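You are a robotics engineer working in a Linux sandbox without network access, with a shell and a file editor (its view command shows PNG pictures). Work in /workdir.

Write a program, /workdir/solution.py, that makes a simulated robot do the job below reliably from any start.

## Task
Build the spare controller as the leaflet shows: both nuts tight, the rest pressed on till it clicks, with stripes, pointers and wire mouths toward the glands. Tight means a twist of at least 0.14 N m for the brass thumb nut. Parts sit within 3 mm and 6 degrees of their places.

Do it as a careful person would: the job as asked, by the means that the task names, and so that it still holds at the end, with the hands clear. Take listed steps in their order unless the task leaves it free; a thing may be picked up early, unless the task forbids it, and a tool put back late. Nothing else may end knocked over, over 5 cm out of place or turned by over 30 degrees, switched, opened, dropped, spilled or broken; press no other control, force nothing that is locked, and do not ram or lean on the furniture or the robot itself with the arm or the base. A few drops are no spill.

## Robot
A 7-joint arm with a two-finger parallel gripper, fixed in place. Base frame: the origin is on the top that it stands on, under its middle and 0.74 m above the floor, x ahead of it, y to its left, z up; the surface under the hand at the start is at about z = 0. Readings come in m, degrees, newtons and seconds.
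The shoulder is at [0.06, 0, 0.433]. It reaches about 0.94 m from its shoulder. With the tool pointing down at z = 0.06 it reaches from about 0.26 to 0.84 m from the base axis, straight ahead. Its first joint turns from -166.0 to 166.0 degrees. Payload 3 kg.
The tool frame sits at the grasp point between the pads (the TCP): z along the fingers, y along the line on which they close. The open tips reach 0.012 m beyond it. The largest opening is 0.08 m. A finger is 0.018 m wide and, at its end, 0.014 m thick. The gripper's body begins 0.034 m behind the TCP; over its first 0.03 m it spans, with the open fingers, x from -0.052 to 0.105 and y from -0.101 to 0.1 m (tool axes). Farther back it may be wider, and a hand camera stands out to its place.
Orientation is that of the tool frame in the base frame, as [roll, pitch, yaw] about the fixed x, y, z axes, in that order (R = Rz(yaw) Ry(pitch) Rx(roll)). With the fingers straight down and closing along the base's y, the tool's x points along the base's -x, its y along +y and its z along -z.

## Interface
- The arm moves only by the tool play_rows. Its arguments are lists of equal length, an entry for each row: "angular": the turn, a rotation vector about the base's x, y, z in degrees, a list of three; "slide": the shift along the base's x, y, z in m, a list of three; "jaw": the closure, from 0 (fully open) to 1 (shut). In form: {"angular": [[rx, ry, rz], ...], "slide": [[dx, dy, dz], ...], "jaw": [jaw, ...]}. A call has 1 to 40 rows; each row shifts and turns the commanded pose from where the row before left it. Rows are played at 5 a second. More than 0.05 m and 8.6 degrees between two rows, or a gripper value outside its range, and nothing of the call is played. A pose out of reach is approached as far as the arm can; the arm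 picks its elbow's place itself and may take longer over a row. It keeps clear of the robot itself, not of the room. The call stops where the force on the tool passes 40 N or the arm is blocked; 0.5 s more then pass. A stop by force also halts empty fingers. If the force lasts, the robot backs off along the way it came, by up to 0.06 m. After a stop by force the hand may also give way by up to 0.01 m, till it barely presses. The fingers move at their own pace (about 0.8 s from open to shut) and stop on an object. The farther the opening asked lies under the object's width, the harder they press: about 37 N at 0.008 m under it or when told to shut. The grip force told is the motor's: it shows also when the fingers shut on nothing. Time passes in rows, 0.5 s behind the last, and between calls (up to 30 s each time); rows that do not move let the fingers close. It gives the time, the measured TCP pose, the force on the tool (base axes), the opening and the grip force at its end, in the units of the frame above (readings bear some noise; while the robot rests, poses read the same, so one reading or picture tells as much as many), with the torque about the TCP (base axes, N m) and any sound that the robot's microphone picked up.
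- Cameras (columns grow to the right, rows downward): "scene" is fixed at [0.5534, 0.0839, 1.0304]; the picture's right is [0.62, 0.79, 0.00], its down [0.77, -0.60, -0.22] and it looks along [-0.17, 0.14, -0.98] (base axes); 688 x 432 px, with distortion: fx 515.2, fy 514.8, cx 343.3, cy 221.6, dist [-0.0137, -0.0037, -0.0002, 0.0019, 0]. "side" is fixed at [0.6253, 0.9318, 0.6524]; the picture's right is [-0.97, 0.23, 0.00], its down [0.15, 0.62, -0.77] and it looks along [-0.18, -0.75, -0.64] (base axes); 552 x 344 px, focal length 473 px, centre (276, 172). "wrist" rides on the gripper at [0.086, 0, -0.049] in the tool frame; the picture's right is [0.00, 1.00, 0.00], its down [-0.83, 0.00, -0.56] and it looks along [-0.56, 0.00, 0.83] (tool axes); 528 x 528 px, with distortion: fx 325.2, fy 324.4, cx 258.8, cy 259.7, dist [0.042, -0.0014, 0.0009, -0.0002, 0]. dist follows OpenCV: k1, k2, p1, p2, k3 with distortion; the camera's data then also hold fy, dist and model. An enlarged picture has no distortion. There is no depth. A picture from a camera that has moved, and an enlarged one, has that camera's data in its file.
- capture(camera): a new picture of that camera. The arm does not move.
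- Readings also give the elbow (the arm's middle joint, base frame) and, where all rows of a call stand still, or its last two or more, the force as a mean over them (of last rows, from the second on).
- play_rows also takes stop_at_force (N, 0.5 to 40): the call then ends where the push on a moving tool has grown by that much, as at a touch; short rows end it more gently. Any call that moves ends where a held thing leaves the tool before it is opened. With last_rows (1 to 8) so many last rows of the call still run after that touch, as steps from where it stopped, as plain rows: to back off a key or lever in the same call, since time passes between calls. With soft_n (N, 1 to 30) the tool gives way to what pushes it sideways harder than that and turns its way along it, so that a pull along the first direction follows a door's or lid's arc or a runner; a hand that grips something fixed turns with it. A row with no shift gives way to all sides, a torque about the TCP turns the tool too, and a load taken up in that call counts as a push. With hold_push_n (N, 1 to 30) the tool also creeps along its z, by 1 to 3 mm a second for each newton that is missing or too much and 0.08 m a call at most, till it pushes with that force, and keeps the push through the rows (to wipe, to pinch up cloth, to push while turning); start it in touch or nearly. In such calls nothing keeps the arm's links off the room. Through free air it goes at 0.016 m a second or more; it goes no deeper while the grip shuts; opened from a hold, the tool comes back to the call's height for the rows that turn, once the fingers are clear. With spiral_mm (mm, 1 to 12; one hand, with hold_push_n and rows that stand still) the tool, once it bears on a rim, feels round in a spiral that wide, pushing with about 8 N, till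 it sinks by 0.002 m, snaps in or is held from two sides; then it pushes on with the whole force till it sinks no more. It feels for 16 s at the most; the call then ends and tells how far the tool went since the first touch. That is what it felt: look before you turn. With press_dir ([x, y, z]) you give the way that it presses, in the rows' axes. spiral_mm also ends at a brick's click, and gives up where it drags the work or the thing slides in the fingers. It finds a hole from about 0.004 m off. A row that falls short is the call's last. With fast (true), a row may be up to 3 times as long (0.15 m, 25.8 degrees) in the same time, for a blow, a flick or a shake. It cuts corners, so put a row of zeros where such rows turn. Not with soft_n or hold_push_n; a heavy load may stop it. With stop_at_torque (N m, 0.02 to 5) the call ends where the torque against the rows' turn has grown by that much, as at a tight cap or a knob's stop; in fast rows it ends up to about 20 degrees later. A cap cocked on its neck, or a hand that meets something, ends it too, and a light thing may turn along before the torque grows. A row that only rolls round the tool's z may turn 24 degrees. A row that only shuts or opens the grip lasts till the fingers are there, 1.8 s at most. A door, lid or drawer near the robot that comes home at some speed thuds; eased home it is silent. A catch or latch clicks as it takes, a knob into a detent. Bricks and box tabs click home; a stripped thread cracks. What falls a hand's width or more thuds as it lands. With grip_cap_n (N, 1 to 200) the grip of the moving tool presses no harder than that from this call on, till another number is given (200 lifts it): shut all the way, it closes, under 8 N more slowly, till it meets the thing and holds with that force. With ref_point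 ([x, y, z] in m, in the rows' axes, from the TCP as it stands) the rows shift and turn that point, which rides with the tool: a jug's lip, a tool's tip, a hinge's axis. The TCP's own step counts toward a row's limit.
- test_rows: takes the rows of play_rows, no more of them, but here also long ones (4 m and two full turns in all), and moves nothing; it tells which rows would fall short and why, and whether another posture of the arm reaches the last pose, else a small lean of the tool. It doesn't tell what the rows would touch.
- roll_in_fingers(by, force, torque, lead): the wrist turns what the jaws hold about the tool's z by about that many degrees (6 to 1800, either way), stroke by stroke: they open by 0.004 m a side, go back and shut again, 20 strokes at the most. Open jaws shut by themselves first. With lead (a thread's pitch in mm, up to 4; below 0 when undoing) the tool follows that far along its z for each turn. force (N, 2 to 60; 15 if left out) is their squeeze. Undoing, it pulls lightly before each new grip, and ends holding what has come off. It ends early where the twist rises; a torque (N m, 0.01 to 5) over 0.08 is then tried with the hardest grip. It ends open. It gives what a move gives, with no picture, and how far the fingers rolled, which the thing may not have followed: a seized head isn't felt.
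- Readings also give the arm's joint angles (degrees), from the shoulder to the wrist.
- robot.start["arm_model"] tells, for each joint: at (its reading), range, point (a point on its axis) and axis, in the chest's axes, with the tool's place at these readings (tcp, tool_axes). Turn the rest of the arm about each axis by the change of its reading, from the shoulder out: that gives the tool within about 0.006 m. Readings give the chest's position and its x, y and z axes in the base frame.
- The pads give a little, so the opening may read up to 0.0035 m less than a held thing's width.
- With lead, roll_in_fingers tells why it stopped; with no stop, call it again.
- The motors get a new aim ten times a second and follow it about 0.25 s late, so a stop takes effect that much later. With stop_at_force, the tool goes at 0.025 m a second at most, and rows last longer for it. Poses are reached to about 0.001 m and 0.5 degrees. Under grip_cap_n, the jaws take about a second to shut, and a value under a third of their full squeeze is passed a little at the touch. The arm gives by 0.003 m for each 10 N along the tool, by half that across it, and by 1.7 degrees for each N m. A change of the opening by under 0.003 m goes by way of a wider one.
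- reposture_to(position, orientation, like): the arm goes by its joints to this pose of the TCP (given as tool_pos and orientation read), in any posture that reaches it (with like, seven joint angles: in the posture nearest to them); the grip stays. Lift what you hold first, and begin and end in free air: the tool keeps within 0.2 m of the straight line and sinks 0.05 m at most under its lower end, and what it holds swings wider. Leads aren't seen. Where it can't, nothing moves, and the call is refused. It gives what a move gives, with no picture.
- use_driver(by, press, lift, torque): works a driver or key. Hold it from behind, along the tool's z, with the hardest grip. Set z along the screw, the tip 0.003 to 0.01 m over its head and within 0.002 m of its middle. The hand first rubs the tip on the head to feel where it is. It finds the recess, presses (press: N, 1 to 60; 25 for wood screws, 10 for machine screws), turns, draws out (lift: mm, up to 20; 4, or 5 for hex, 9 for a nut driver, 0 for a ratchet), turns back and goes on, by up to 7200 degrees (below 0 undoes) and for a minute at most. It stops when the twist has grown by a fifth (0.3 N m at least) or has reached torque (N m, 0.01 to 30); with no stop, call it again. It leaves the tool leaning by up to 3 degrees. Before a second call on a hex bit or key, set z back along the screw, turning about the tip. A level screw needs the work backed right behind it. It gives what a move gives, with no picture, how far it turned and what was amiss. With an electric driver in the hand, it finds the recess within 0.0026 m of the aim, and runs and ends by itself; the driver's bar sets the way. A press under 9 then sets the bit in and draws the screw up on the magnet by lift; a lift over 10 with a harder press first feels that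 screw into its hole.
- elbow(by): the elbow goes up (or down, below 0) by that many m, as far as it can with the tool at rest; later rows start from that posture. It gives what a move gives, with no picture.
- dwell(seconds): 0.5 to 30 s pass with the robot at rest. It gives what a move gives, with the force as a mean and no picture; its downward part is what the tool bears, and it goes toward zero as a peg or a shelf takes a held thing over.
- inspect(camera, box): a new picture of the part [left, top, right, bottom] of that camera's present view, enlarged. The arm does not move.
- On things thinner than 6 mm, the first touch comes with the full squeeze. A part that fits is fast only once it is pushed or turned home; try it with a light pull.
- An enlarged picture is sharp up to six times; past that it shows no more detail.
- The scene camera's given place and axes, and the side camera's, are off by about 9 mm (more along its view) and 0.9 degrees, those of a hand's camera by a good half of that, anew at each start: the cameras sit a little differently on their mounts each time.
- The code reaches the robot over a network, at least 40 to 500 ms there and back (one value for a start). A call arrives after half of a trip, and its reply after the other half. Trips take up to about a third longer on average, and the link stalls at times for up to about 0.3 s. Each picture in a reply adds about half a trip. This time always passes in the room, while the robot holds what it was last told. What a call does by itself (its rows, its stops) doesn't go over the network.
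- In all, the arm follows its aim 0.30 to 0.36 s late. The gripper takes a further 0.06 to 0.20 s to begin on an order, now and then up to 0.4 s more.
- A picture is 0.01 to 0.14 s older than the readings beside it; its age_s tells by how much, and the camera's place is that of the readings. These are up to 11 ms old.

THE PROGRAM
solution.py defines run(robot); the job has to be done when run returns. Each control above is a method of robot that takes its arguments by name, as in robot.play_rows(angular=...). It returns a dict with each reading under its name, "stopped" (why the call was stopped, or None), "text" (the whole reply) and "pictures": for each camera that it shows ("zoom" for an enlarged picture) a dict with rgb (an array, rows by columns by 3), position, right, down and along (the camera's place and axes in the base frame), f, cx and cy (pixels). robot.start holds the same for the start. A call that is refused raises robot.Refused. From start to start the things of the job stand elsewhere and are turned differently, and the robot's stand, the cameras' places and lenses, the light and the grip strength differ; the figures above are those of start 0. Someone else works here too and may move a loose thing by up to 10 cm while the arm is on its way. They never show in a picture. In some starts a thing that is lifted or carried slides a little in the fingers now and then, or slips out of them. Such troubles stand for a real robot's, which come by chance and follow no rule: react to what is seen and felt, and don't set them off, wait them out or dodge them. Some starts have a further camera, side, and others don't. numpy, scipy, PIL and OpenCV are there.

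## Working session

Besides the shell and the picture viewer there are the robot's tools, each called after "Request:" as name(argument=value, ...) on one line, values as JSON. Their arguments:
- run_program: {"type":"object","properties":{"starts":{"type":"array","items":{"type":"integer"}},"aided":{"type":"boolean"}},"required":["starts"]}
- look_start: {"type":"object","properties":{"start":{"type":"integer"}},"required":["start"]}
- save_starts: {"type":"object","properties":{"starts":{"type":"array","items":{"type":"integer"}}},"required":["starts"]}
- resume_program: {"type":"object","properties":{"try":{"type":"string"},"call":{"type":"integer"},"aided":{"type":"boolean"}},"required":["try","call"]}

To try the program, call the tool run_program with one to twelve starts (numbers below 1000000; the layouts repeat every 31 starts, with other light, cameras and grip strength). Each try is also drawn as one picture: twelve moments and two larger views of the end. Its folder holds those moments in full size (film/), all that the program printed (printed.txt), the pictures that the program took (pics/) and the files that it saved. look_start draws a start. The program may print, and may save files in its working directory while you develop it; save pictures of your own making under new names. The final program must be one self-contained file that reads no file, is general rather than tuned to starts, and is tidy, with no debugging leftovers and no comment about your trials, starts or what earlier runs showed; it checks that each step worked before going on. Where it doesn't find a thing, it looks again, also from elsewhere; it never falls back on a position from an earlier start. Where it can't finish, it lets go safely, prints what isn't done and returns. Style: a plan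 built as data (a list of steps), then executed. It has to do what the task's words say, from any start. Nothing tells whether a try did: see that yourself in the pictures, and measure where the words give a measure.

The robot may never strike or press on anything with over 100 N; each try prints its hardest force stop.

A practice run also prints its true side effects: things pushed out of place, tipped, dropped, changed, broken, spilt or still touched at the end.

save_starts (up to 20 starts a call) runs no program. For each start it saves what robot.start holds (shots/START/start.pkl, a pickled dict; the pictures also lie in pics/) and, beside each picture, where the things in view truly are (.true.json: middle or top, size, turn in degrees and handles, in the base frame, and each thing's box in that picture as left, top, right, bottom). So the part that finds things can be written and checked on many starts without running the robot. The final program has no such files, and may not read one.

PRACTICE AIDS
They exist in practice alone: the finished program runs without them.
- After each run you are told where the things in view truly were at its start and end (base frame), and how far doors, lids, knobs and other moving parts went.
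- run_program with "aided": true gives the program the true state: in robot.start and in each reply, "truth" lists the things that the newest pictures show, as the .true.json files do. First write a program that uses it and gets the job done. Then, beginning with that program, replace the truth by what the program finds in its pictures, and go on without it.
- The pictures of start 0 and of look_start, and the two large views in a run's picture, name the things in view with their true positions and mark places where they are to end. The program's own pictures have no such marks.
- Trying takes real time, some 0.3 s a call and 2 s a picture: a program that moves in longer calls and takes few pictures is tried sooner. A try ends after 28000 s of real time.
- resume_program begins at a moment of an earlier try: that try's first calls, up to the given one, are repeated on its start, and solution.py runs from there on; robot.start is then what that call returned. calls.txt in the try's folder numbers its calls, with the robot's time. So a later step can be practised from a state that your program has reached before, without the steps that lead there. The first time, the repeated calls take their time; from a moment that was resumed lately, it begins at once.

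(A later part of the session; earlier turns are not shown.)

```bash
cd /workdir; cat dev/hook.py dev/e.py dev/show dev/sq dev/st dev/st.py dev/pic.py; ls runs
```

```text
# ======== development only
import pickle,time,os,traceback,resource
np.set_printoptions(precision=2,suppress=True,linewidth=200)
LOG=[]; TRUTH={}; STATES={}; FULL=[]; RESUME=None; ONLY=None; LIMIT=3000; SAVED={}
NAMES={'capacitor':'capac','relay':'relay','fuse':'blade fuse','2-way plug':'two-way','3-way plug':'three-way','4-way plug':'four-way','knob':'control knob','thumb nut':'thumb nut','circuit board':'circuit b','short holder':'short parts','long holder':'long parts'}
KINDS={k.name:k for k in (CASE,BOARD,SHORT_HOLDER,LONG_HOLDER,LEAFLET,PLATE,*PARTS)}
BORING=('t','tool_pos','orientation','contact_force','ft_torque','gripper_width','grasp_force','joint angles','elbow','chest position','chest axes','stops so far',"joints allow a turn about the tool's z of",'mean force')
class Enough(Exception): pass
class Spy:
    def __init__(s,r): s.r=r; s.start=r.start; s.Refused=r.Refused; s.n=0; s.truth=[]; s.t=0; s.tag=''; s.t0=r.start.get('t',0)
    def __getattr__(s,name):
        f=getattr(s.r,name)
        def call(**k):
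            if s.t-s.t0>LIMIT: raise Enough()
            s.n+=1
            try: r=f(**k)
            except s.Refused as e: say('REFUSED',name,str(e)[:150]); raise
            s.t=r.get('t',s.t)
            if name in('capture','inspect'):
                s.truth=r.get('truth') or []
                for t in s.truth:
                    if 'centre' in t: TRUTH[t['name'],tuple(np.round(t['centre'],2))]=t
                p=dict(list(r['pictures'].values())[0]); del p['rgb']; L=JOB.arm.load
                LOG.append(pickle.dumps(dict(n=s.n,pic=p,tool=pose_of(r) if 'tool_pos' in r else None,truth=s.truth,w=r.get('gripper_width'),load=L and (L.kind.name,L.pose),tag='/'.join(STACK),things=[(t.kind.name,t.pose) for t in JOB.scene.things])))
            else:
                o={a:b for a,b in k.items() if a not in('slide','angular','jaw','position','orientation','like')}; P=pose_of(r)
                FULL.append(f"{s.n} {s.t:.0f} {'/'.join(STACK[-2:])} {name if name!='play_rows' else len(k['jaw'])} {o or ''} {np.round(P[:3,3],1)} t{angle(-P[:3,2],Z):.0f} F{r['contact_force']} w{r['gripper_width']*1000:.1f} "+' | '.join(l for l in r['text'].split('\n') if l.split(':')[0] not in BORING)+f" ## J{np.round(r['joint angles']).astype(int).tolist()} T{r.get('ft_torque')} g{r.get('grasp_force')}")
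            return r
        return call
def say(*a): _print(f'[{SPY.n} {SPY.t:.0f}]',*a,flush=True); FULL.append('>> '+' '.join(map(str,a)))
def note(*a): FULL.append('>> '+' '.join(map(str,a)))
_print=print; print=say
def versus(kind,pose):
    T=[t for t in SPY.truth if NAMES.get(kind.name,'??') in t['name'] and 'centre' in t]
    if not T or pose is None: return ''
    c=apply(pose,kind.shape.middle); t=min(T,key=lambda t:np.linalg.norm(np.array(t['centre'])*1000-c))
    dy=(heading(pose[:3,0])-t['yaw']+180)%360-180; dy=0 if not kind.alike else (dy+90)%180-90 if kind.alike==180 else dy
    return f"err {(c-np.array(t['centre'])*1000).round(1)} yaw {dy:.0f} tilt {angle(pose[:3,2],Z):.0f}/{t['tilt']}"
STACK=[]
def wrap(owner,name,after=None,stack=False):
    f=owner[name] if isinstance(owner,dict) else getattr(owner,name)
    def g(*a,**k):
        if stack: STACK.append(name)
        try: r=f(*a,**k)
        finally:
            if stack: STACK.pop()
        if after: after(r,*a,**k)
        return r
    if isinstance(owner,dict): owner[name]=g
    else: setattr(owner,name,g)
def dump():
    scene=JOB.scene
    pickle.dump(dict(log=[pickle.loads(l) for l in LOG],truth=list(TRUTH.values()),nominal=scene.arm.mount,mount=scene.mount,wood=scene.wood,things=STATES[min(STATES)]['things'] if STATES else [(t.kind.name,t.pose,t.seat) for t in scene.things],start={k:v for k,v in SPY.start.items() if k!='pictures'},last=state('end')),open('log.pkl','wb'))
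    pickle.dump(STATES,open('states.pkl','wb')); open('full.txt','w').write('\n'.join(FULL)+'\n')
def state(title):
    S=JOB.scene; B=S.bench
    if B: return dict(title=title,things=[(t.kind.name,t.pose,t.seat) for t in S.things],mount=S.mount,nominal=JOB.arm.mount,wood=S.wood,heights=B.heights[::5,::5].copy(),bare=np.packbits(B.bare),top=np.packbits(B.top),aim=JOB.arm.aim,jaw=JOB.arm.jaw,start=START)
def restore(st):
    S=JOB.scene; S.things=[]
    for n,p,l in st['things']: S.add(KINDS[n],p).seat=l if isinstance(l,np.ndarray) else None
    S.case=S.of(CASE)[0]; S.mount=st['mount']; JOB.arm.mount=st['nominal']; S.wood=st['wood']; JOB.arm.jaw=st['jaw']
    B=S.bench=Bench.__new__(Bench); rows,columns=np.indices(np.array(Terrain.CELLS)//5); B.places=np.dstack([columns+.5,rows+.5,0*rows])*5+np.r_[Terrain.CORNER,0]
    B.heights=cv2.resize(np.int16(st['heights']),Terrain.CELLS[::-1],interpolation=cv2.INTER_NEAREST); B.bare,B.top=(np.unpackbits(st[k]).reshape(rows.shape)>0 for k in('bare','top'))
for n in 'come_down pick examine swivel let_go set_down enter press_in press_with_tips sits screw recover withdraw'.split(): wrap(Job,n,stack=True)
for n in 'go study restudy confirm survey survey_site'.split(): wrap(Scene,n,stack=True)
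wrap(Arm,'relax',stack=True)
wrap(Arm,'settle',lambda r,s,g,**k: note('settled',twist_between(g,s.pose).round(2)),True)
wrap(globals(),'calibrate',lambda r,p,v,n: note('calibrate',round(r[2],3),twist_between(n,r[1]).round(1),round(heading(r[0][:3,0]),1)))
wrap(globals(),'find_loose',lambda r,k,*a: note('flat',k.name,round(r[1],2),versus(k,r[0])))
LAST={}
wrap(globals(),'likeness',lambda r,*a: LAST.__setitem__('like',r))
wrap(globals(),'fit_edges',lambda r,*a,**k: LAST.__setitem__('fit',r))
wrap(globals(),'find_part',lambda r,*a,**k: LAST.__setitem__('part',r and round(r[0].support,2)))
def studied(r,s,place,paint): note('study',paint,place.round(),r and f"{r.kind.name} {r.centre.round()} t{angle(r.pose[:3,2],Z):.0f} {versus(r.kind,r.pose)} like {LAST['like'][paint]:.2f}",'sup',LAST.pop('part',None))
wrap(Scene,'study',studied)
def conf(f):
    def g(s,t):
        p=t.pose
        try: f(s,t)
        finally: note('confirm',t.kind.name,twist_between(p,LAST['fit'][0]).round(1),round(LAST['fit'][1].mean(),2),round(LAST['like'][t.kind.paint],2),versus(t.kind,t.pose))
    return g
Scene.confirm=conf(Scene.confirm)
def held(r,s):
    h=s.arm.load; k=h.kind; note('hold',k.name,'moved',twist_between(h.pose@shift(k.centre),r[0]@shift(k.centre)).round(1),round(r[1],2),f'lean {Hold(k,r[0]).lean:.0f}',versus(k,s.arm.pose@r[0]))
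wrap(Scene,'measure_hold',held)
wrap(globals(),'fit_seated',lambda r,k,seat,v,o: (note if r[1] and in_seat(k,r[0],seat) else say)('seated',k.name,len(v),r[1],twist_between(seat,r[0]).round(1),round(LAST['fit'][1].mean(),2),round(LAST['like'][k.paint],2),versus(k,r[0]),'click' if JOB.arm.clicked else ''))
wrap(Job,'enter',lambda r,s,seat,w: (note if r else say)('enter',s.arm.load.kind.name,r,twist_between(seat@inverse(s.arm.load.pose),s.arm.pose).round(1)))
def gf(r,s,t,*a): note('grasp',t.kind.name,t.centre.round(),f'{r.cost:.1f}',r.cost<np.inf and f"lean {r.hold.lean:.0f} w {r.hold.width:.0f} bite {r.hold.bite:.1f} spare {r.spare} {'ROUGH' if r.hold.rough else ''}")
wrap(Planner,'grasp_for',gf)
wrap(Planner,'next_move',lambda r,*a: note('move',r[0]))
wrap(Scene,'take_stock',lambda r,s: say('stock lacking',[k.name for k in s.lacking()],resource.getrusage(0).ru_maxrss//1000,'MB'))
def perf(f):
    def g(s,st):
        global RESUME
        if RESUME:
            if st.title!=RESUME['title']: return True
            restore(RESUME); RESUME=None
        if ONLY and ONLY[0]<=0: return True
        if ONLY: ONLY[0]-=1
        if s.scene.bench: STATES[SPY.n]=state(st.title)
        note('STEP',st.title,f'{SPY.t:.0f}'); r=f(s,st); dump(); return r
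    return g
Job.perform=perf(Job.perform)
_init=Job.__init__
def init(s,robot):
    global JOB; JOB=s; _init(s,robot)
Job.__init__=init
_run=run
def run(robot):
    global SPY,START
    SPY=Spy(robot); START={k:v for k,v in robot.start.items() if k not in('pictures','truth')}; t0=time.time(); c0=time.process_time()
    if RESUME:
        START=RESUME['start']; SPY.start={**robot.start,'arm_model':START['arm_model'],'chest position':START['chest position'],'pictures':{'wrist':START['lens']}}
    else: START['lens']={**robot.start['pictures']['wrist'],'rgb':np.zeros((528,528,0))}
    try: _run(SPY)
    except Enough: say('TIME LIMIT')
    except Exception: say(traceback.format_exc()[-1200:])
    finally: say('end',len(LOG),'pictures',round(time.time()-t0),'s real',round(time.process_time()-c0),'s cpu',resource.getrusage(0).ru_maxrss//1000,'MB'); dump()
import sys; sys.path.insert(0,'/workdir/dev')
from tools import *
use(globals())
import time
KINDS={k.name:k for k in (CASE,BOARD,SHORT_HOLDER,LONG_HOLDER,LEAFLET,PLATE,*PARTS)}
NAMES={'capacitor':'capac','relay':'relay','fuse':'blade fuse','2-way plug':'two-way','3-way plug':'three-way','4-way plug':'four-way','knob':'control knob','thumb nut':'thumb nut','circuit board':'circuit b','short holder':'short parts','long holder':'long parts'}
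def grid(ims,n,s):
    ims=[cv2.resize(i,(s,s),interpolation=cv2.INTER_AREA) for i in ims]; ims+=[ims[0]*0]*(-len(ims)%n)
    return np.vstack([np.hstack(ims[i:i+n]) for i in range(0,len(ims),n)])
def view_of(D,i,fringe=4.):
    l=D['log'][i]; p=pic_of(l); v=View(p,camera_pose(p)@inverse(D['nominal']),D['mount'])
    for s in (0,180): v.usable[v.covered(FINGER.solids,v.tool@turn(Z*s)@shift(0,(l['w'] if l['w'] is not None else .08)*500,0),fringe*v.focus/100)]=0
    return v
class FakeArm:
    def __init__(s,D): s.kinematics=Kinematics(D['start']); s.mount=D['nominal']; s.load=None; s.joints=np.array(D['start']['joint angles']); s.pose=pose_of(D['start'])
def scene_of(D,wide=True):
    S=Scene(FakeArm(D)); S.mount=D['mount']; S.wood=D['wood']; S.things=[Thing(KINDS[t[0]],t[1]) for t in D['things']]; S.case=S.of(CASE)[0]
    if wide:
        S.wide=[view_of(D,i) for i in range(20)]
        for i,v in enumerate(S.wide): judge_paints(v,S.wood,v.focus/(480 if i<8 else 400 if i<16 else 280))
        fixed=[t for t in S.things if t.kind not in PARTS]; S.claim(S.wide,fixed); S.bench=Bench(S.wide,fixed)
    return S
def truths(D,kind): return [np.array(t['centre'])*1000 for t in D['truth'] if NAMES[kind.name] in t['name']]
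#!/bin/sh
# show RUN from to : condensed log
awk -v a=$2 -v b=$3 '{ if ($1 ~ /^[0-9]+$/) n=$1; if (n>=a && n<=b) print }' runs/$1*/full.txt | grep -v -e ' [a-z_/]*go [0-9e]' -e '/settle ' | sed -e 's/the force on the tool changed by as much as was asked; the commanded pose now lies on the row.s line, as far along as the tool got/F/' -e "s/{'stop_at_force': /{s/" -e "s/{'grip_cap_n': /{g/" -e 's/mean force/mf/' -e 's/np.float64//' -e "s/{'hold_push_n': \([0-9]*\), 'spiral_mm': \([0-9.]*\), 'press_dir': [^}]*}/{SPIRAL \1 \2}/" -e 's/the tool went since the first touch/went/' | sed -e "s/ ##.*//" | cut -c1-240
#!/bin/sh
# sq RUN step : very condensed
dev/st $1 "$2" | grep -v -e 'pick 1 {g' -e 'let_go' -e repost -e 'swivel 1 {g200' -e ' swivel [56] ' -e '/relax' -e 'come_down .*w[0-9.]* *$' -e '>> move seat' -e '>> move swivel' -e 'pick 1[67] {s4}.*w[0-9.]* *$' -e 'set_down 1[34] {s4}' -e ' screw ' -e 'STEP' | sed -e 's/ F\[[^]]*\]//' -e 's/stopped in row/sr/' | cut -c1-170
#!/bin/sh
# st RUN step-title-regex : condensed log of a step
sed -n "/STEP $2/,/STEP [a-z]/p" runs/$1*/full.txt > runs/zz/full.txt
dev/show zz 0 99999 | grep -v -e 'settled' -e 'pick/come_down' -e 'study .*None' -e ' pick [0-9]*  ' -e ' unload ' -e 'pick 1 {g200}.* w[0-9.]* mf.*xx' | sed -e 's/ mf: \[[^]]*\]//' -e 's/stopped in row . *: it sank and bears.*/SANK/' -e "s/roll_in_fingers {[^}]*}/ROLL/" -e 's/  */ /g'
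import pickle,sys,numpy as np
np.set_printoptions(precision=2,suppress=True,linewidth=200)
S=sum((pickle.load(open(f'/tmp/stats{a}.pkl','rb')) for a in sys.argv[1:]),[])
for k in sorted({s[0] for s in S}):
    A=np.array([s[1:] for s in S if s[0]==k]); print(k[:5],np.median(A[:,:3],0),'yaw',np.abs(A[:,3]).mean().round(1),'sup',np.percentile(A[:,5],[0,50]),'col',np.percentile(A[:,6],[0,50]).round(),'2nd',np.percentile(A[:,7],[50,100]))
# pic.py RUN:n,n,... RUN:n ...  -> /tmp/p.png ; overlays the believed load / things
from e import *
ims=[]; plain='-p' in sys.argv; size=int(os.environ.get('S',400)); cols=int(os.environ.get('C',4))
for a in [a for a in sys.argv[1:] if ':' in a]:
    r,ns=a.split(':'); D=load(r)
    for n in ns.split(','):
        lo,hi=(n.split('-')*2)[:2]
        for i,l in enumerate(D['log']):
            if int(lo)<=l['n']<=int(hi):
                v=view_of(D,i); items=[]
                if not plain:
                    if l['load'] and 'examine' in l['tag']: items=[(KINDS[l['load'][0]].shape,v.tool@l['load'][1])]
                    else: items=[(KINDS[k].shape,p) for k,p in l['things'] if KINDS[k] in PARTS and v.shows(p[:3,3])]
                im=draw(v,items); im=cv2.resize(im,(size,size),interpolation=cv2.INTER_AREA); cv2.putText(im,f"{r[-3:]} {l['n']} {l['tag'][-20:]}",(3,14),0,.5,(0,255,255),1); ims.append(im)
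cv2.imwrite('/tmp/p.png',grid(ims,cols,size))
003_start11
004_start50
005_start0
006_start0
007_start0
008_start0
009_start0
010_start0
011_start0
012_start0
013_start0
014_start0
015_start0
016_start0
017_start31
017_start32
017_start33
017_start34
018_start62
018_start63
019_start64
019_start65
019_start66
019_start67
019_start68
019_start69
019_start70
019_start71
019_start72
019_start73
020_start74
020_start75
021_start75
021_start76
021_start77
021_start78
021_start79
021_start80
021_start81
021_start82
021_start83
021_start84
021_start85
021_start86
022_start0
023_start0
024_start0
024_start32
024_start33
024_start34
025_start0
025_start33
026_start93
026_start94
026_start95
026_start96
026_start97
026_start98
026_start99
027_start94
028_start94
zz
```

```bash
cd /workdir; cat runs/028_start94/printed.txt | cut -c1-220 | head -120; cat /tmp/x.py | head -80; ls runs/028_start94
```

```text
to 481 625.7 241.0 41.6 w 29.7 g 0.1 F -0.2 0.0 -0.4 T 0.01 J -9 -62  
roll 120 483 625.6 242.0 41.2 w 29.7 g 0.0 F 0.2 0.0 1.0 T 0.03 J 11 -158  
roll -240 486 623.8 241.9 40.3 w 18.1 g 14.0 F -3.2 1.1 0.3 T 0.03 J -28 38  
roll -40 489 624.2 242.2 40.5 w 17.9 g 28.9 F -2.0 1.8 0.2 T 0.04 J -34 74  (0.032, -9.0, 0)
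roll 280 493 625.7 241.0 41.5 w 29.6 g 0.1 F -0.6 0.4 0.7 T -0.02 J 11 -158  
roll -240 496 623.8 241.6 40.9 w 18.3 g 13.7 F -3.3 2.3 -0.3 T 0.01 J -28 37  
roll -40 499 624.3 241.8 40.8 w 17.6 g 28.8 F -3.1 -0.9 0.5 T 0.02 J -34 74  (0.031, 80.0, 0)
roll 280 503 625.6 241.6 41.4 w 29.7 g 0.1 F -0.3 -0.1 -0.6 T 0.0 J 10 -158  
roll -240 506 624.1 241.3 40.7 w 18.1 g 13.1 F -3.3 1.7 0.0 T 0.01 J -28 38  
roll -40 509 624.3 241.4 40.7 w 17.9 g 28.4 F -3.7 0.4 -0.2 T 0.03 J -34 74  (0.03, 170.0, 0)
roll 280 513 624.9 240.9 41.1 w 29.9 g 0.0 F -0.7 0.8 -0.2 T 0.01 J 10 -160  
roll -240 517 624.5 241.3 40.4 w 18.0 g 13.3 F -3.8 0.1 -0.1 T 0.02 J -29 38  
roll -40 520 624.6 241.3 40.4 w 17.7 g 28.9 F -3.5 -0.6 -0.5 T 0.03 J -35 74  (0.03, -100.0, 0)
roll 280 523 624.9 241.3 41.6 w 29.9 g 0.0 F 0.0 -0.3 0.2 T -0.01 J 9 -160  
roll -240 527 624.6 240.9 41.0 w 18.2 g 13.0 F -4.7 0.1 -0.7 T 0.04 J -30 37  
roll -40 530 624.4 240.8 40.9 w 17.6 g 29.2 F -4.6 -3.4 -0.9 T 0.0 J -34 74  (0.029, -11.0, 0)
roll 280 534 625.1 241.5 42.1 w 29.8 g 0.1 F 0.8 -0.2 0.3 T 0.01 J 10 -159  
roll -240 538 624.5 241.1 41.3 w 18.2 g 13.3 F -3.3 -0.8 -0.7 T -0.01 J -29 38  
roll -40 541 624.4 241.0 41.2 w 18.0 g 29.0 F -3.5 -2.5 0.7 T 0.02 J -35 74  (0.029, 79.0, 0)
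roll 280 545 625.3 241.6 41.2 w 29.9 g 0.0 F -0.7 0.7 0.1 T 0.01 J 10 -159  
roll -240 548 624.2 241.4 40.9 w 18.6 g 13.4 F -2.4 1.1 0.6 T 0.03 J -30 37  (0.028, -151.0, 0)
roll -40 551 624.4 241.4 40.9 w 18.1 g 29.0 F -4.1 -0.2 0.0 T 0.02 J -34 74  (0.028, 169.0, 0)
roll 280 555 624.9 241.2 41.6 w 29.7 g 0.3 F -0.3 0.3 0.0 T 0.0 J 9 -160  
roll -240 558 624.6 241.0 40.8 w 17.9 g 13.5 F -3.7 -0.5 -0.5 T 0.01 J -30 37  (0.028, -61.0, 0)
roll -40 562 624.4 241.2 40.8 w 17.6 g 28.8 F -4.3 -3.2 0.1 T 0.1 J -34 74  (0.027, -98.0, 0)
roll 280 566 625.2 240.8 41.5 w 30.0 g 0.1 F -0.3 0.4 -0.1 T 0.0 J 10 -159  
roll -240 570 624.8 240.4 41.6 w 18.8 g 15.1 F -1.9 -3.2 0.0 T 0.05 J -29 38  (0.027, -104.0, 0)
roll -40 572 624.6 241.0 41.6 w 18.0 g 28.3 F 0.0 -0.2 0.2 T -0.06 J -31 54 stopped in row 7: the torque grew by the..d pose is now the measured one (0.027, -106.0, 0)
dwell 574 624.6 241.0 41.6 w 17.9 g 28.2 F 0.6 0.3 0.3 T 0.06 J -31 54  
roll 50 577 625.0 241.0 41.6 w 17.9 g 28.6 F 0.6 1.0 0.1 T 0.0 J -24 10  (0.028, -60.0, 0)
roll 0.1 578 625.0 241.0 41.6 w 29.6 g 0.1 F -0.1 -0.3 0.5 T -0.02 J -24 10  
roll 20 580 624.5 240.7 41.6 w 29.6 g 0.1 F 0.2 0.3 0.5 T -0.02 J -20 -8  
roll -70 587 624.5 241.1 41.6 w 18.0 g 29.0 F 0.1 0.4 -0.1 T -0.05 J -26 26 stopped in row 21: the torque grew by th..d pose is now the measured one (0.027, -98.0, 0)
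roll 50 590 624.4 241.1 41.7 w 17.8 g 29.2 F 0.7 -0.4 -0.6 T 0.0 J -19 -18  (0.028, -55.0, 0)
roll 0.1 591 624.3 241.1 41.5 w 29.5 g 0.1 F -0.1 0.3 0.8 T 0.0 J -19 -18  
roll 20 593 624.6 241.2 41.7 w 29.5 g 0.0 F -1.0 0.1 0.2 T -0.01 J -15 -34  
roll -70 604 624.3 241.2 41.7 w 18.0 g 29.2 F 0.2 -0.6 -0.9 T -0.03 J -25 24 stopped in row 36: the torque grew by th..d pose is now the measured one (0.027, -101.0, 0)
roll 50 607 624.3 241.0 41.7 w 18.0 g 28.6 F 0.5 0.2 -0.7 T -0.01 J -18 -19  (0.028, -54.0, 0)
roll 0.1 608 624.3 241.0 41.7 w 29.7 g 0.0 F 0.1 0.4 0.6 T 0.02 J -18 -19  
roll 20 610 624.4 241.5 41.8 w 29.7 g 0.0 F 0.1 -1.2 0.0 T 0.0 J -14 -35  
roll -70 620 624.1 241.3 41.7 w 17.7 g 28.7 F -1.0 -1.2 0.6 T 0.18 J -25 24  (0.027, -101.0, 0)
roll 50 624 624.1 241.0 41.8 w 17.7 g 28.8 F 0.1 -1.0 -0.1 T 0.05 J -17 -18  (0.028, -54.0, 0)
roll 0.1 625 624.1 240.9 41.7 w 29.7 g 0.1 F 0.0 -0.8 0.3 T -0.02 J -17 -18  
roll 20 627 624.3 241.5 41.6 w 29.7 g 0.0 F -0.6 0.3 0.0 T 0.04 J -14 -34  
roll -70 635 624.3 241.1 41.6 w 17.6 g 29.5 F -0.3 -1.3 0.6 T 0.17 J -25 24  (0.027, -101.0, 0)
roll 10 636 624.4 241.4 42.6 w 29.6 g 0.1 F 0.4 0.5 0.9 T -0.03 J -24 15  (0.027, -101.0, 0)
Job.ATTEMPTS=5; LIMIT=2300
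calls.txt
film
film.png
pics
printed.txt
solution.py
```

```bash
cd /workdir; cat runs/027_start94/printed.txt | cut -c1-420 | head -60; tail -60 runs/028_start94/solution.py; grep -h roll_in runs/026*/full.txt | cut -c1-330 | head -70
```

```text
t: 479.5
tool_pos: [0.6258, 0.2407, 0.0466]
orientation: [179.9, -0.7, -104.6]
contact_force: [0.3, -0.3, 0.5]
ft_torque: [0.01, 0.0, -0.02]
gripper_width: 0.0297
grasp_force: 0.1
joint angles: [33.3, 51.1, -9.3, 105.0, 15.9, 25.6, -62.5]
elbow: [0.3168, 0.1515, 0.5691]
joints allow a turn about the tool's z of: [210.0, -190.0]
chest position: [-0.0002, 0.0, 0.433]
chest axes: [[1.0, 0.0, 0.0], [0.0, 1.0, 0.0], [0.0, 0.0, 1.0]]
[{'name': 'brass thumb nut', 'centre': [0.624, 0.241, 0.032], 'size': [0.019, 0.019, 0.019], 'yaw': -88.0, 'tilt': 0, 'foot_top_z': [0.023, 0.042]}, {'name': 'brass thumb nut', 'centre': [0.399, 0.199, 0.01], 'size': [0.019, 0.019, 0.019], 'yaw': -126.0, 'tilt': 0, 'foot_top_z': [0.0, 0.019]}]
to 42.5 481 [625.7 241.   42.9] w 0.0297 T 0.02 J7 -62.5  
{'by': 720, 'lead': 1, 'torque': 0.2} 524 [624.4 241.1  40.3] w 0.0293 T 0.01 J7 103.1 fingers rolled: 720.0 | strokes: 5 (0.031, -89.0, 0)
to 42 525 [624.4 241.1  42.2] w 0.0301 T 0.01 J7 103.1  
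{'by': 720, 'lead': 1, 'torque': 0.2} 577 [624.4 240.8  41. ] w 0.029 T -0.03 J7 105.7 fingers rolled: 720.0 | strokes: 5 (0.029, -89.0, 0)
to 42 579 [624.5 240.8  41.6] w 0.03 T 0.06 J7 105.7  
{'by': 240, 'lead': 1, 'torque': 0.2} 606 [624.5 241.1  40.5] w 0.0293 T -0.01 J7 9.5 fingers rolled: 240.0 | strokes: 3 (0.029, 30.0, 0)
to 41 608 [624.6 241.2  41.6] w 0.0301 T 0.01 J7 9.5  
{'by': 240, 'lead': 1, 'torque': 0.2} 628 [624.3 241.3  40.5] w 0.0288 T -0.01 J7 57.6 fingers rolled: 240.0 | strokes: 3 (0.028, 151.0, 0)
to 41 629 [624.1 241.5  41.3] w 0.0304 T -0.01 J7 57.7  
{'by': 240, 'lead': 1, 'torque': 0.2} 647 [624.5 241.4  40.7] w 0.0288 T 0.05 J7 107.5 fingers rolled: 240.0 | strokes: 2 (0.027, -89.0, 0)
to 41 648 [624.5 241.4  40.7] w 0.03 T -0.02 J7 107.5  
{'by': 240, 'lead': 1, 'torque': 0.2} 679 [624.2 241.3  40.2] w 0.0293 T -0.01 J7 10.5 fingers rolled: 240.0 | strokes: 3 (0.027, -96.0, 0)
to 41 680 [624.2 241.3  41.2] w 0.0293 T 0.01 J7 10.5  
{'by': 240, 'lead': 1, 'torque': 0.2} 702 [624.1 241.5  41.1] w 0.0293 T 0.01 J7 58.3 fingers rolled: 240.0 | strokes: 3 (0.027, -98.0, 0)
to 41 703 [624.  241.5  41.1] w 0.0293 T 0.0 J7 58.3  
{'by': 240, 'lead': 1, 'torque': 0.2} 723 [624.  239.6  40.9] w 0.0294 T -0.02 J7 107.2 fingers rolled: 240.0 | strokes: 2 (0.027, -98.0, 0)
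to 41 724 [624.  239.6  40.9] w 0.0294 T 0.01 J7 107.2  
{'by': 240, 'lead': 1, 'torque': 0.2} 753 [623.6 241.   40.2] w 0.0294 T 0.0 J7 11.4 fingers rolled: 240.0 | strokes: 3 (0.027, -99.0, 0)
to 41 755 [624.4 240.7  41.2] w 0.0294 T -0.02 J7 11.4  
{'by': 240, 'lead': 1, 'torque': 0.2} 783 [623.7 240.9  41. ] w 0.03 T 0.07 J7 4.9 fingers rolled: 164.0 | strokes: 4 | stopped: the twist at the wrist rose to the torque asked for (0.027, -107.0, 0)
to 40.5 784 [623.8 241.1  40. ] w 0.03 T 0.03 J7 4.9  
{'by': 240, 'lead': 1, 'torque': 0.2} 813 [625.  241.1  40.7] w 0.029 T 0.0 J7 27.1 fingers rolled: 205.0 | strokes: 4 | stopped: the twist at the wrist rose to the torque asked for (0.027, -108.0, 0)
to 40.5 815 [625.  241.1  40.7] w 0.0296 T -0.02 J7 27.1  
{'by': 240, 'lead': 1, 'torque': 0.3} 842 [624.2 241.   39.6] w 0.0291 T 0.0 J7 11.5 fingers rolled: 127.0 | strokes: 4 | stopped: it turns too hard, or the strokes slip, at about 0.26 N m (0.027, -109.0, 0)
to 43.5 844 [624.  241.1  43.3] w 0.0302 T 0.0 J7 11.5  
{'by': 240, 'lead': 1, 'torque': 0.3} 862 [623.9 242.1  43.4] w 0.029 T -0.04 J7 58.4 fingers rolled: 240.0 | strokes: 3 (0.027, -109.0, 0)
to 40.5 864 [623.7 241.3  40.1] w 0.029 T -0.04 J7 58.2  
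{'by': -240, 'lead': -1, 'torque': 1, 'force': 40} 876 [625.1 241.4  41. ] w 0.0291 T 0.02 J7 -140.3 fingers rolled: -240.0 | strokes: 2 (0.028, 117.0, 0)
to 41 878 [625.1 241.4  41. ] w 0.0296 T 0.02 J7 -140.3  
{'by': 480, 'lead': 1, 'torque': 0.2, 'force': 40} 914 [624.4 240.7  39.5] w 0.0293 T -0.03 J7 -32.0 fingers rolled: 480.0 | strokes: 5 (0.027, -111.0, 0)
to 40.5 916 [624.3 240.7  40.5] w 0.0293 T -0.01 J7 -32.0  
{'by': -240, 'lead': -1, 'torque': 1, 'force': 40} 940 [624.6 241.   40.8] w 0.0291 T 0.01 J7 -82.1 fingers rolled: -240.0 | strokes: 3 (0.028, 111.0, 0)
to 41 942 [624.6 241.   40.8] w 0.0297 T 0.01 J7 -82.1  
{'by': 480, 'torque': 0.2} 975 [624.6 241.2  41. ] w 0.0291 T 0.0 J7 15.6 fingers rolled: 480.0 | strokes: 4 (0.027, -96.0, 0)
import numpy as np
BORING=('t','tool_pos','orientation','contact_force','ft_torque','gripper_width','grasp_force','joint angles','elbow','chest position','chest axes','stops so far',"joints allow a turn about the tool's z of",'mean force')
def run(robot):
    S={'r':robot.start}
    def nut():
        r=robot.capture(camera='wrist'); T=[t for t in r['truth'] if 'nut' in t['name'] and abs(t['centre'][0]-.624)<.01]
        return T and (T[0]['centre'][2],T[0]['yaw'],T[0]['tilt'])
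    def show(w,r,look=True):
        S['r']=r; print(w,round(r['t']),*np.round(np.array(r['tool_pos'])*1000,1),'w',round(r['gripper_width']*1000,1),'g',r['grasp_force'],'F',*r['contact_force'],'T',r['ft_torque'][2],'J',*np.round(r['joint angles']).astype(int)[[2,6]],' | '.join(l[:40]+'..'+l[-30:] for l in r['text'].split('\n') if l.split(':')[0] not in BORING),nut() if look else '')
    def roll(by,step,w,cap,look=True,rest=0,**k):
        n=int(np.ceil(abs(by)/step)); r=robot.play_rows(angular=[[0,0,0]]+[[0,0,by/n]]*n+[[0,0,0]]*rest,slide=[[0,0,0]]*(n+1+rest),jaw=[1-w/80]*(n+1+rest),grip_cap_n=cap,**k); show(f'roll {by}',r,look); return r
    d=.0415-S['r']['tool_pos'][2]; show('to',robot.play_rows(angular=[[0,0,0]]*3,slide=[[0,0,d/2]]*2+[[0,0,0]],jaw=[1-30/80]*3),False)
    roll(120,24,30,200,False,fast=True)
    for i in range(10):
        roll(-240,24,0,15,i>5,fast=True)
        y=S['r']['orientation'][2]
        r=roll(-40,4,0,200,True,stop_at_torque=.17)
        if r['stopped']: break
        roll(280,24,30,200,False,fast=True)
    show('dwell',robot.dwell(seconds=1),False)
    for T,st in ((.17,2),(.2,2),(.25,2),(.5,2)):
        roll(50,5,0,200); roll(0.1,1,30,200,False); roll(20,5,30,200,False)
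        roll(-70,st,0,200,stop_at_torque=T)
    roll(10,24,30,200,True)
238 638 screw roll_in_fingers {'by': 720, 'lead': 1.0, 'torque': 0.2} [487.  174.2  44.4] t1 F[0.4, 0.2, -0.4] w29.3 fingers rolled: 720.0 | strokes: 6 ## J[21, 39, 1, 137, -4, 5, 10] T[0.03, 0.01, 0.03] g0.0
239 691 screw roll_in_fingers {'by': 720, 'lead': 1.0, 'torque': 0.2} [487.3 174.6  42.2] t1 F[-1.1, 0.7, -0.2] w29.3 fingers rolled: 720.0 | strokes: 6 ## J[22, 39, 0, 136, 0, 5, 6] T[-0.03, 0.02, 0.02] g0.0
240 745 screw roll_in_fingers {'by': 720, 'lead': 1.0, 'torque': 0.2} [486.6 174.3  40.2] t1 F[0.0, 0.2, -0.1] w29.3 fingers rolled: 720.0 | strokes: 6 ## J[23, 39, 0, 136, 2, 6, 5] T[-0.02, -0.04, 0.0] g0.1
242 804 screw roll_in_fingers {'by': 720, 'lead': 1.0, 'torque': 0.2} [487.2 173.9  43.4] t1 F[-0.2, -0.1, 1.1] w29.2 fingers rolled: 720.0 | strokes: 7 ## J[43, 41, -13, 133, 49, 12, 89] T[-0.01, 0.0, 0.04] g0.2
243 863 screw roll_in_fingers {'by': 720, 'lead': 1.0, 'torque': 0.2} [487.2 173.9  43.2] t1 F[-0.4, 0.0, -0.1] w29.2 fingers rolled: 720.0 | strokes: 5 ## J[44, 41, -13, 133, 49, 12, 90] T[-0.01, 0.01, 0.0] g0.1
244 924 screw roll_in_fingers {'by': 720, 'lead': 1.0, 'torque': 0.2} [487.1 174.8  43.1] t1 F[0.2, 0.2, 0.3] w28.7 fingers rolled: 439.0 | strokes: 7 | stopped: the twist at the wrist rose to the torque asked for ## J[27, 39, -2, 136, 14, 6, 24] T[0.01, -0.01, -0.03] g0.0
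498 1523 screw roll_in_fingers {'by': 720, 'lead': 1.0, 'torque': 0.2} [623.9 241.   44.5] t1 F[-0.8, -0.3, -0.1] w29.1 fingers rolled: 720.0 | strokes: 6 ## J[23, 50, 0, 106, 0, 24, 8] T[-0.01, 0.01, -0.01] g0.0
499 1577 screw roll_in_fingers {'by': 720, 'lead': 1.0, 'torque': 0.2} [624.8 241.1  43.3] t1 F[-0.3, 0.2, 0.7] w29.1 fingers rolled: 720.0 | strokes: 6 ## J[21, 51, 2, 105, -3, 25, 9] T[-0.05, -0.02, 0.0] g0.1
500 1630 screw roll_in_fingers {'by': 720, 'lead': 1.0, 'torque': 0.2} [624.5 240.9  40.6] t1 F[0.5, 0.7, -0.3] w29.1 fingers rolled: 720.0 | strokes: 6 ## J[21, 51, 2, 105, -4, 26, 10] T[-0.02, 0.02, 0.03] g0.1
502 1691 screw roll_in_fingers {'by': 720, 'lead': 1.0, 'torque': 0.2} [624.8 241.3  43.5] t2 F[0.2, -0.3, -0.5] w29.1 fingers rolled: 720.0 | strokes: 6 ## J[21, 51, 2, 104, -4, 26, 10] T[0.0, -0.02, 0.0] g0.1
503 1719 screw roll_in_fingers {'by': 720, 'lead': 1.0, 'torque': 0.2} [624.  241.3  43.2] t2 F[-0.6, 0.4, -0.9] w29.4 fingers rolled: 198.0 | strokes: 4 | stopped: the twist at the wrist rose to the torque asked for ## J[25, 51, -2, 105, 3, 26, 30] T[0.0, -0.02, 0.01] g0.1
190 516 screw roll_in_fingers {'by': 720, 'lead': 1.0, 'torque': 0.2} [624.5 241.3  43.8] t0 F[-1.0, 0.4, -0.4] w29.5 fingers rolled: 720.0 | strokes: 5 ## J[47, 55, -23, 104, 40, 30, 102] T[-0.02, 0.0, 0.01] g0.1
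191 567 screw roll_in_fingers {'by': 720, 'lead': 1.0, 'torque': 0.2} [624.3 240.8  43.2] t0 F[-0.7, -0.1, 0.1] w29.4 fingers rolled: 720.0 | strokes: 5 ## J[44, 54, -20, 104, 36, 28, 105] T[0.02, -0.01, 0.03] g0.0
192 618 screw roll_in_fingers {'by': 720, 'lead': 1.0, 'torque': 0.2} [624.1 241.   40.9] t0 F[0.0, 0.0, -0.6] w29.1 fingers rolled: 720.0 | strokes: 5 ## J[44, 54, -19, 104, 34, 28, 106] T[0.02, -0.01, 0.0] g0.0
194 677 screw roll_in_fingers {'by': 720, 'lead': 1.0, 'torque': 0.2} [624.3 240.6  43.3] t1 F[-0.7, -0.2, -0.6] w29.1 fingers rolled: 720.0 | strokes: 5 ## J[44, 54, -19, 104, 33, 28, 107] T[0.03, -0.03, 0.02] g0.1
195 734 screw roll_in_fingers {'by': 720, 'lead': 1.0, 'torque': 0.2} [624.3 240.3  43.3] t1 F[0.4, 0.2, 0.6] w29.2 fingers rolled: 720.0 | strokes: 5 ## J[43, 54, -19, 104, 32, 28, 107] T[0.01, 0.04, 0.01] g0.1
196 788 screw roll_in_fingers {'by': 720, 'lead': 1.0, 'torque': 0.2} [624.  240.9  42.8] t1 F[-0.1, 0.3, -0.4] w29.2 fingers rolled: 720.0 | strokes: 5 ## J[43, 54, -19, 104, 32, 28, 107] T[0.0, 0.0, 0.01] g0.1
215 870 screw roll_in_fingers {'by': 720, 'lead': 1.0, 'torque': 0.2} [624.9 241.4  46.3] t0 F[0.2, -0.2, 0.3] w28.9 fingers rolled: 720.0 | strokes: 5 ## J[32, 51, -8, 106, 15, 24, -2] T[0.0, -0.01, 0.02] g0.1
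216 912 screw roll_in_fingers {'by': 720, 'lead': 1.0, 'torque': 0.2} [627.  223.   46.8] t0 F[0.2, -1.5, 0.5] w0.0 fingers rolled: 259.0 | strokes: 5 | stopped: the grip shut on nothing ## J[44, 53, -21, 105, 36, 28, 80] T[0.02, 0.0, -0.05] g22.8
235 992 screw roll_in_fingers {'by': 720, 'lead': 1.0, 'torque': 0.2} [624.1 240.7  45.2] t0 F[-0.4, 0.6, -1.4] w28.8 fingers rolled: 720.0 | strokes: 5 ## J[32, 51, -8, 106, 15, 24, 28] T[0.01, -0.01, -0.01] g0.0
236 1058 screw roll_in_fingers {'by': 720, 'lead': 1.0, 'torque': 0.2} [624.3 241.1  44. ] t1 F[1.2, -0.7, 0.5] w29.2 fingers rolled: 720.0 | strokes: 8 ## J[28, 51, -5, 105, 8, 25, 32] T[-0.03, 0.03, 0.01] g0.0
237 1119 screw roll_in_fingers {'by': 720, 'lead': 1.0, 'torque': 0.2} [624.3 241.1  43.1] t1 F[-0.4, -0.4, 0.6] w29.6 fingers rolled: 467.0 | strokes: 8 | stopped: the twist at the wrist rose to the torque asked for ## J[15, 51, 8, 105, -14, 25, -17] T[-0.01, -0.02, 0.03] g0.1
269 776 screw roll_in_fingers {'by': 720, 'lead': 1.0, 'torque': 0.2} [482.  270.9  45.3] t1 F[0.2, 0.4, 0.8] w29.0 fingers rolled: 720.0 | strokes: 6 ## J[32, 41, 1, 130, -3, 8, 5] T[0.04, 0.02, 0.0] g0.0
270 830 screw roll_in_fingers {'by': 720, 'lead': 1.0, 'torque': 0.2} [482.  270.8  43.6] t1 F[-0.1, -0.2, -0.9] w29.0 fingers rolled: 720.0 | strokes: 6 ## J[31, 41, 1, 130, -4, 8, 5] T[0.02, 0.0, 0.01] g0.0
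271 883 screw roll_in_fingers {'by': 720, 'lead': 1.0, 'torque': 0.2} [481.8 270.5  41.4] t1 F[-0.7, 0.9, -0.1] w29.0 fingers rolled: 720.0 | strokes: 6 ## J[30, 42, 2, 130, -4, 8, 5] T[-0.01, -0.01, 0.03] g0.1
273 941 screw roll_in_fingers {'by': 720, 'lead': 1.0, 'torque': 0.2} [482.7 269.7  42.9] t1 F[0.1, 0.1, -0.6] w29.0 fingers rolled: 720.0 | strokes: 6 ## J[28, 41, 3, 130, -5, 8, 4] T[0.0, 0.03, -0.03] g0.1
274 997 screw roll_in_fingers {'by': 720, 'lead': 1.0, 'torque': 0.2} [482.2 269.4  43.1] t1 F[0.1, -0.7, -0.4] w28.9 fingers rolled: 720.0 | strokes: 6 ## J[29, 41, 3, 130, -5, 8, 4] T[0.02, 0.01, 0.0] g0.1
275 1070 screw roll_in_fingers {'by': 720, 'lead': 1.0, 'torque': 0.2} [482.2 270.7  43.5] t1 F[0.2, 0.8, 0.9] w29.5 fingers rolled: 411.0 | strokes: 9 | stopped: the twist at the wrist rose to the torque asked for ## J[6, 45, 19, 126, -50, 16, -78] T[-0.01, 0.01, -0.02] g0.0
303 1190 screw roll_in_fingers {'by': 720, 'lead': 1.0, 'torque': 0.2} [338.  320.3  43.5] t1 F[0.1, 0.2, 0.3] w29.2 fingers rolled: 720.0 | strokes: 6 ## J[49, 37, 0, 144, -1, -2, -10] T[0.02, 0.02, -0.01] g0.0
304 1243 screw roll_in_fingers {'by': 720, 'lead': 1.0, 'torque': 0.2} [338.2 320.8  41.7] t1 F[-0.7, -0.7, -0.6] w29.2 fingers rolled: 720.0 | strokes: 6 ## J[48, 38, 0, 144, -5, -3, -7] T[0.0, 0.03, 0.02] g0.0
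306 1300 screw roll_in_fingers {'by': 720, 'lead': 1.0, 'torque': 0.2} [337.8 320.8  42.3] t2 F[1.4, -0.2, -0.1] w29.0 fingers rolled: 720.0 | strokes: 6 ## J[48, 38, 0, 144, -7, -4, -7] T[-0.02, -0.03, 0.03] g0.1
307 1342 screw roll_in_fingers {'by': 720, 'lead': 1.0, 'torque': 0.2} [338.  320.6  43.4] t2 F[0.6, -0.1, 0.5] w28.7 fingers rolled: 382.0 | strokes: 5 | stopped: the twist at the wrist rose to the torque asked for ## J[49, 38, 1, 144, 4, -4, 6] T[-0.04, -0.02, 0.01] g0.1
221 647 screw roll_in_fingers {'by': 720, 'lead': 1.0, 'torque': 0.2} [337.9 370.5  43.7] t1 F[-0.6, 0.0, 0.0] w28.9 fingers rolled: 720.0 | strokes: 6 ## J[52, 39, 0, 137, -6, 3, -3] T[0.0, 0.01, 0.0] g0.0
222 700 screw roll_in_fingers {'by': 720, 'lead': 1.0, 'torque': 0.2} [337.7 370.2  41.8] t1 F[0.2, 0.4, 0.7] w28.9 fingers rolled: 720.0 | strokes: 6 ## J[50, 39, 1, 137, -9, 3, 0] T[0.02, -0.02, -0.03] g0.0
223 752 screw roll_in_fingers {'by': 720, 'lead': 1.0, 'torque': 0.2} [338.3 371.   39.8] t2 F[-0.5, -0.3, 0.5] w28.9 fingers rolled: 720.0 | strokes: 6 ## J[50, 40, 1, 137, -11, 2, 1] T[0.01, -0.03, 0.02] g0.0
225 796 screw roll_in_fingers {'by': 720, 'lead': 1.0, 'torque': 0.2} [338.5 371.   41.2] t1 F[-0.1, 0.1, 0.5] w28.7 fingers rolled: 381.0 | strokes: 5 | stopped: the twist at the wrist rose to the torque asked for ## J[53, 40, 0, 137, 2, 2, 18] T[0.01, 0.0, 0.01] g0.1
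255 911 screw roll_in_fingers {'by': 720, 'lead': 1.0, 'torque': 0.2} [482.  320.8  44. ] t1 F[0.3, 0.2, -0.3] w29.4 fingers rolled: 720.0 | strokes: 5 ## J[54, 45, -12, 123, 33, 15, 43] T[-0.03, 0.0, 0.0] g0.1
256 963 screw roll_in_fingers {'by': 720, 'lead': 1.0, 'torque': 0.2} [482.3 320.9  42.2] t1 F[0.8, -0.1, -0.1] w29.4 fingers rolled: 720.0 | strokes: 5 ## J[49, 44, -8, 123, 23, 14, 50] T[0.0, 0.02, -0.01] g0.1
257 1016 screw roll_in_fingers {'by': 720, 'lead': 1.0, 'torque': 0.2} [482.4 320.7  39.8] t1 F[0.2, 0.5, 0.4] w29.4 fingers rolled: 720.0 | strokes: 5 ## J[48, 44, -8, 123, 19, 14, 53] T[0.01, 0.0, -0.03] g0.0
259 1091 screw roll_in_fingers {'by': 720, 'lead': 1.0, 'torque': 0.2} [482.3 321.1  43.3] t1 F[-0.2, 0.1, -0.1] w28.5 fingers rolled: 520.0 | strokes: 8 | stopped: the twist at the wrist rose to the torque asked for ## J[32, 43, 3, 124, -12, 12, 2] T[-0.02, 0.03, 0.01] g0.1
203 616 screw roll_in_fingers {'by': 720, 'lead': 1.0, 'torque': 0.2} [432.  270.7  44.8] t1 F[0.3, -0.4, -0.1] w29.6 fingers rolled: 720.0 | strokes: 6 ## J[38, 39, -1, 137, 1, 4, 6] T[-0.01, 0.01, -0.04] g0.0
204 667 screw roll_in_fingers {'by': 720, 'lead': 1.0, 'torque': 0.2} [432.3 271.2  43.1] t1 F[0.0, 0.0, 1.1] w29.6 fingers rolled: 720.0 | strokes: 6 ## J[39, 39, -2, 137, -1, 4, 8] T[0.01, -0.02, 0.02] g0.0
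205 718 screw roll_in_fingers {'by': 720, 'lead': 1.0, 'torque': 0.2} [432.1 271.   41.8] t2 F[0.8, 1.2, 0.7] w29.5 fingers rolled: 720.0 | strokes: 6 ## J[39, 39, -2, 137, -1, 4, 8] T[0.03, -0.01, -0.02] g0.0
207 777 screw roll_in_fingers {'by': 720, 'lead': 1.0, 'torque': 0.2} [431.1 270.6  43.8] t2 F[-0.3, -0.4, 0.1] w29.1 fingers rolled: 720.0 | strokes: 6 ## J[39, 39, -3, 137, -2, 4, 9] T[-0.01, 0.01, 0.01] g0.0
208 834 screw roll_in_fingers {'by': 720, 'lead': 1.0, 'torque': 0.2} [431.  270.8  42.7] t2 F[-0.6, 0.2, -0.1] w29.2 fingers rolled: 720.0 | strokes: 6 ## J[40, 39, -3, 137, -3, 4, 9] T[0.0, -0.02, 0.01] g0.0
209 864 screw roll_in_fingers {'by': 720, 'lead': 1.0, 'torque': 0.2} [432.3 270.9  43.4] t2 F[1.3, 1.0, 0.0] w30.0 fingers rolled: 201.0 | strokes: 4 | stopped: it turns too hard, or the strokes slip, at about 0.15 N m ## J[48, 40, -6, 136, 22, 5, 44] T[0.04, 0.02, 0.0] g0.0
226 940 screw roll_in_fingers {'by': 720, 'lead': 1.0, 'torque': 0.2} [432.1 270.9  45.7] t0 F[0.6, -1.0, 0.1] w28.6 fingers rolled: 471.0 | strokes: 5 | stopped: the twist at the wrist rose to the torque asked for ## J[49, 39, -6, 135, 34, 6, 12] T[0.01, 0.0, 0.01] g0.1
256 1052 screw roll_in_fingers {'by': 720, 'lead': 1.0, 'torque': 0.2} [288.2 320.9  43.2] t1 F[-0.4, 0.2, 0.6] w29.5 fingers rolled: 720.0 | strokes: 5 ## J[58, 36, 2, 147, 23, -4, -23] T[0.0, 0.0, 0.02] g0.1
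257 1104 screw roll_in_fingers {'by': 720, 'lead': 1.0, 'torque': 0.2} [288.1 321.1  41.2] t1 F[-0.6, -0.2, 0.2] w29.0 fingers rolled: 720.0 | strokes: 6 ## J[57, 37, -1, 148, 4, -5, -7] T[0.01, -0.01, 0.0] g0.1
259 1164 screw roll_in_fingers {'by': 720, 'lead': 1.0, 'torque': 0.2} [287.9 321.1  41. ] t1 F[0.1, 0.0, 0.1] w29.0 fingers rolled: 720.0 | strokes: 7 ## J[57, 37, -2, 148, 0, -5, -4] T[0.0, 0.03, 0.02] g0.1
261 1225 screw roll_in_fingers {'by': 720, 'lead': 1.0, 'torque': 0.2} [287.6 320.4  42.9] t2 F[-0.1, 0.5, -0.1] w29.6 fingers rolled: 720.0 | strokes: 6 ## J[58, 36, -3, 148, -2, -5, -2] T[0.0, 0.0, 0.01] g0.0
262 1282 screw roll_in_fingers {'by': 720, 'lead': 1.0, 'torque': 0.2} [288.2 320.3  42.8] t2 F[-0.9, 0.3, 1.0] w29.6 fingers rolled: 720.0 | strokes: 6 ## J[60, 37, -4, 149, -2, -6, -1] T[0.0, 0.02, 0.01] g0.0
263 1339 screw roll_in_fingers {'by': 720, 'lead': 1.0, 'torque': 0.2} [287.9 321.2  43.3] t3 F[-0.9, 0.0, 0.5] w29.6 fingers rolled: 720.0 | strokes: 6 ## J[61, 36, -5, 148, -1, -5, 0] T[0.0, -0.01, 0.01] g0.0
303 1466 screw roll_in_fingers {'by': 720, 'lead': 1.0, 'torque': 0.2} [289.5 319.8  43.5] t1 F[0.4, 0.7, 0.6] w29.0 fingers rolled: 720.0 | strokes: 5 ## J[72, 38, -6, 141, 64, 4, 94] T[0.01, 0.01, 0.03] g0.1
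304 1529 screw roll_in_fingers {'by': 720, 'lead': 1.0, 'torque': 0.2} [289.  319.8  43.5] t1 F[0.2, -0.1, -0.4] w29.5 fingers rolled: 680.0 | strokes: 6 | stopped: the twist at the wrist rose to the torque asked for ## J[65, 37, -1, 144, 51, 0, 69] T[0.0, 0.01, -0.02] g0.0
186 561 screw roll_in_fingers {'by': 720, 'lead': 1.0, 'torque': 0.2} [482.3 320.8  44.8] t0 F[-0.6, -0.8, -0.6] w29.2 fingers rolled: 720.0 | strokes: 6 ## J[28, 44, 6, 123, -18, 14, -10] T[0.0, -0.03, -0.01] g0.0
187 614 screw roll_in_fingers {'by': 720, 'lead': 1.0, 'torque': 0.2} [482.  320.3  42.6] t1 F[-0.3, -0.2, -0.1] w29.2 fingers rolled: 720.0 | strokes: 6 ## J[28, 44, 6, 123, -18, 15, -10] T[0.02, 0.0, 0.02] g0.0
188 667 screw roll_in_fingers {'by': 720, 'lead': 1.0, 'torque': 0.2} [482.2 321.1  41.3] t1 F[-0.2, 0.5, -0.8] w29.2 fingers rolled: 720.0 | strokes: 6 ## J[30, 44, 6, 123, -18, 15, -10] T[-0.02, -0.01, 0.01] g0.1
190 726 screw roll_in_fingers {'by': 720, 'lead': 1.0, 'torque': 0.2} [481.8 320.4  43. ] t1 F[0.8, 0.3, -0.1] w29.4 fingers rolled: 720.0 | strokes: 6 ## J[29, 44, 6, 123, -19, 14, -10] T[-0.05, -0.01, -0.02] g0.1
191 755 screw roll_in_fingers {'by': 720, 'lead': 1.0, 'torque': 0.2} [482.  320.9  43.9] t1 F[0.2, 0.2, 0.2] w28.8 fingers rolled: 244.0 | strokes: 4 | stopped: the twist at the wrist rose to the torque asked for ## J[43, 43, -4, 123, 10, 14, 43] T[-0.03, 0.0, 0.01] g0.0
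195 544 screw roll_in_fingers {'by': 720, 'lead': 1.0, 'torque': 0.2} [320.9 368.2  43.7] t1 F[0.4, -0.2, 0.0] w29.3 fingers rolled: 720.0 | strokes: 6 ## J[55, 38, 0, 139, 1, 2, 24] T[0.02, 0.0, 0.02] g0.1
196 597 screw roll_in_fingers {'by': 720, 'lead': 1.0, 'torque': 0.2} [321.4 368.2  41.6] t1 F[0.0, -0.5, 0.8] w30.1 fingers rolled: 720.0 | strokes: 6 ## J[56, 39, -1, 139, 4, 2, 22] T[-0.02, 0.0, 0.01] g0.1
198 652 screw roll_in_fingers {'by': 720, 'lead': 1.0, 'torque': 0.2} [320.9 368.4  41.3] t0 F[1.8, -0.5, -0.9] w28.9 fingers rolled: 720.0 | strokes: 6 ## J[56, 39, 0, 139, 5, 2, 21] T[-0.01, 0.01, 0.01] g0.2
200 686 screw roll_in_fingers {'by': 720, 'lead': 1.0, 'torque': 0.2} [320.7 368.1  43.4] t0 F[-0.1, 0.4, -0.5] w28.7 fingers rolled: 224.0 | strokes: 4 | stopped: the twist at the wrist rose to the torque asked for ## J[68, 39, -6, 136, 38, 5, 71] T[0.01, -0.03, 0.03] g0.0
231 802 screw roll_in_fingers {'by': 720, 'lead': 1.0, 'torque': 0.2} [370.9 512.   45.1] t0 F[-0.3, 0.1, -0.6] w29.4 fingers rolled: 720.0 | strokes: 6 ## J[55, 49, 3, 110, -7, 21, 3] T[0.03, 0.0, 0.01] g0.1
232 855 screw roll_in_fingers {'by': 720, 'lead': 1.0, 'torque': 0.2} [370.7 512.   42.9] t1 F[-0.6, 0.0, 0.4] w29.3 fingers rolled: 720.0 | strokes: 6 ## J[51, 50, 6, 110, -15, 21, 8] T[0.0, -0.01, -0.03] g0.1
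233 908 screw roll_in_fingers {'by': 720, 'lead': 1.0, 'torque': 0.2} [370.9 512.3  41.2] t1 F[-0.7, -0.2, 0.4] w29.9 fingers rolled: 720.0 | strokes: 6 ## J[50, 50, 7, 109, -17, 21, 10] T[0.0, -0.03, -0.01] g0.0
235 968 screw roll_in_fingers {'by': 720, 'lead': 1.0, 'torque': 0.2} [370.8 512.2  43. ] t1 F[0.1, -0.1, 0.4] w29.1 fingers rolled: 720.0 | strokes: 6 ## J[50, 50, 8, 109, -18, 21, 10] T[-0.03, 0.01, 0.0] g0.0
236 1022 screw roll_in_fingers {'by': 720, 'lead': 1.0, 'torque': 0.2} [370.9 512.6  43.2] t1 F[-0.2, 0.6, 0.4] w29.8 fingers rolled: 520.0 | strokes: 6 | stopped: the twist at the wrist rose to the torque asked for ## J[47, 50, 10, 109, -22, 22, 2] T[0.01, 0.03, 0.02] g0.0
```

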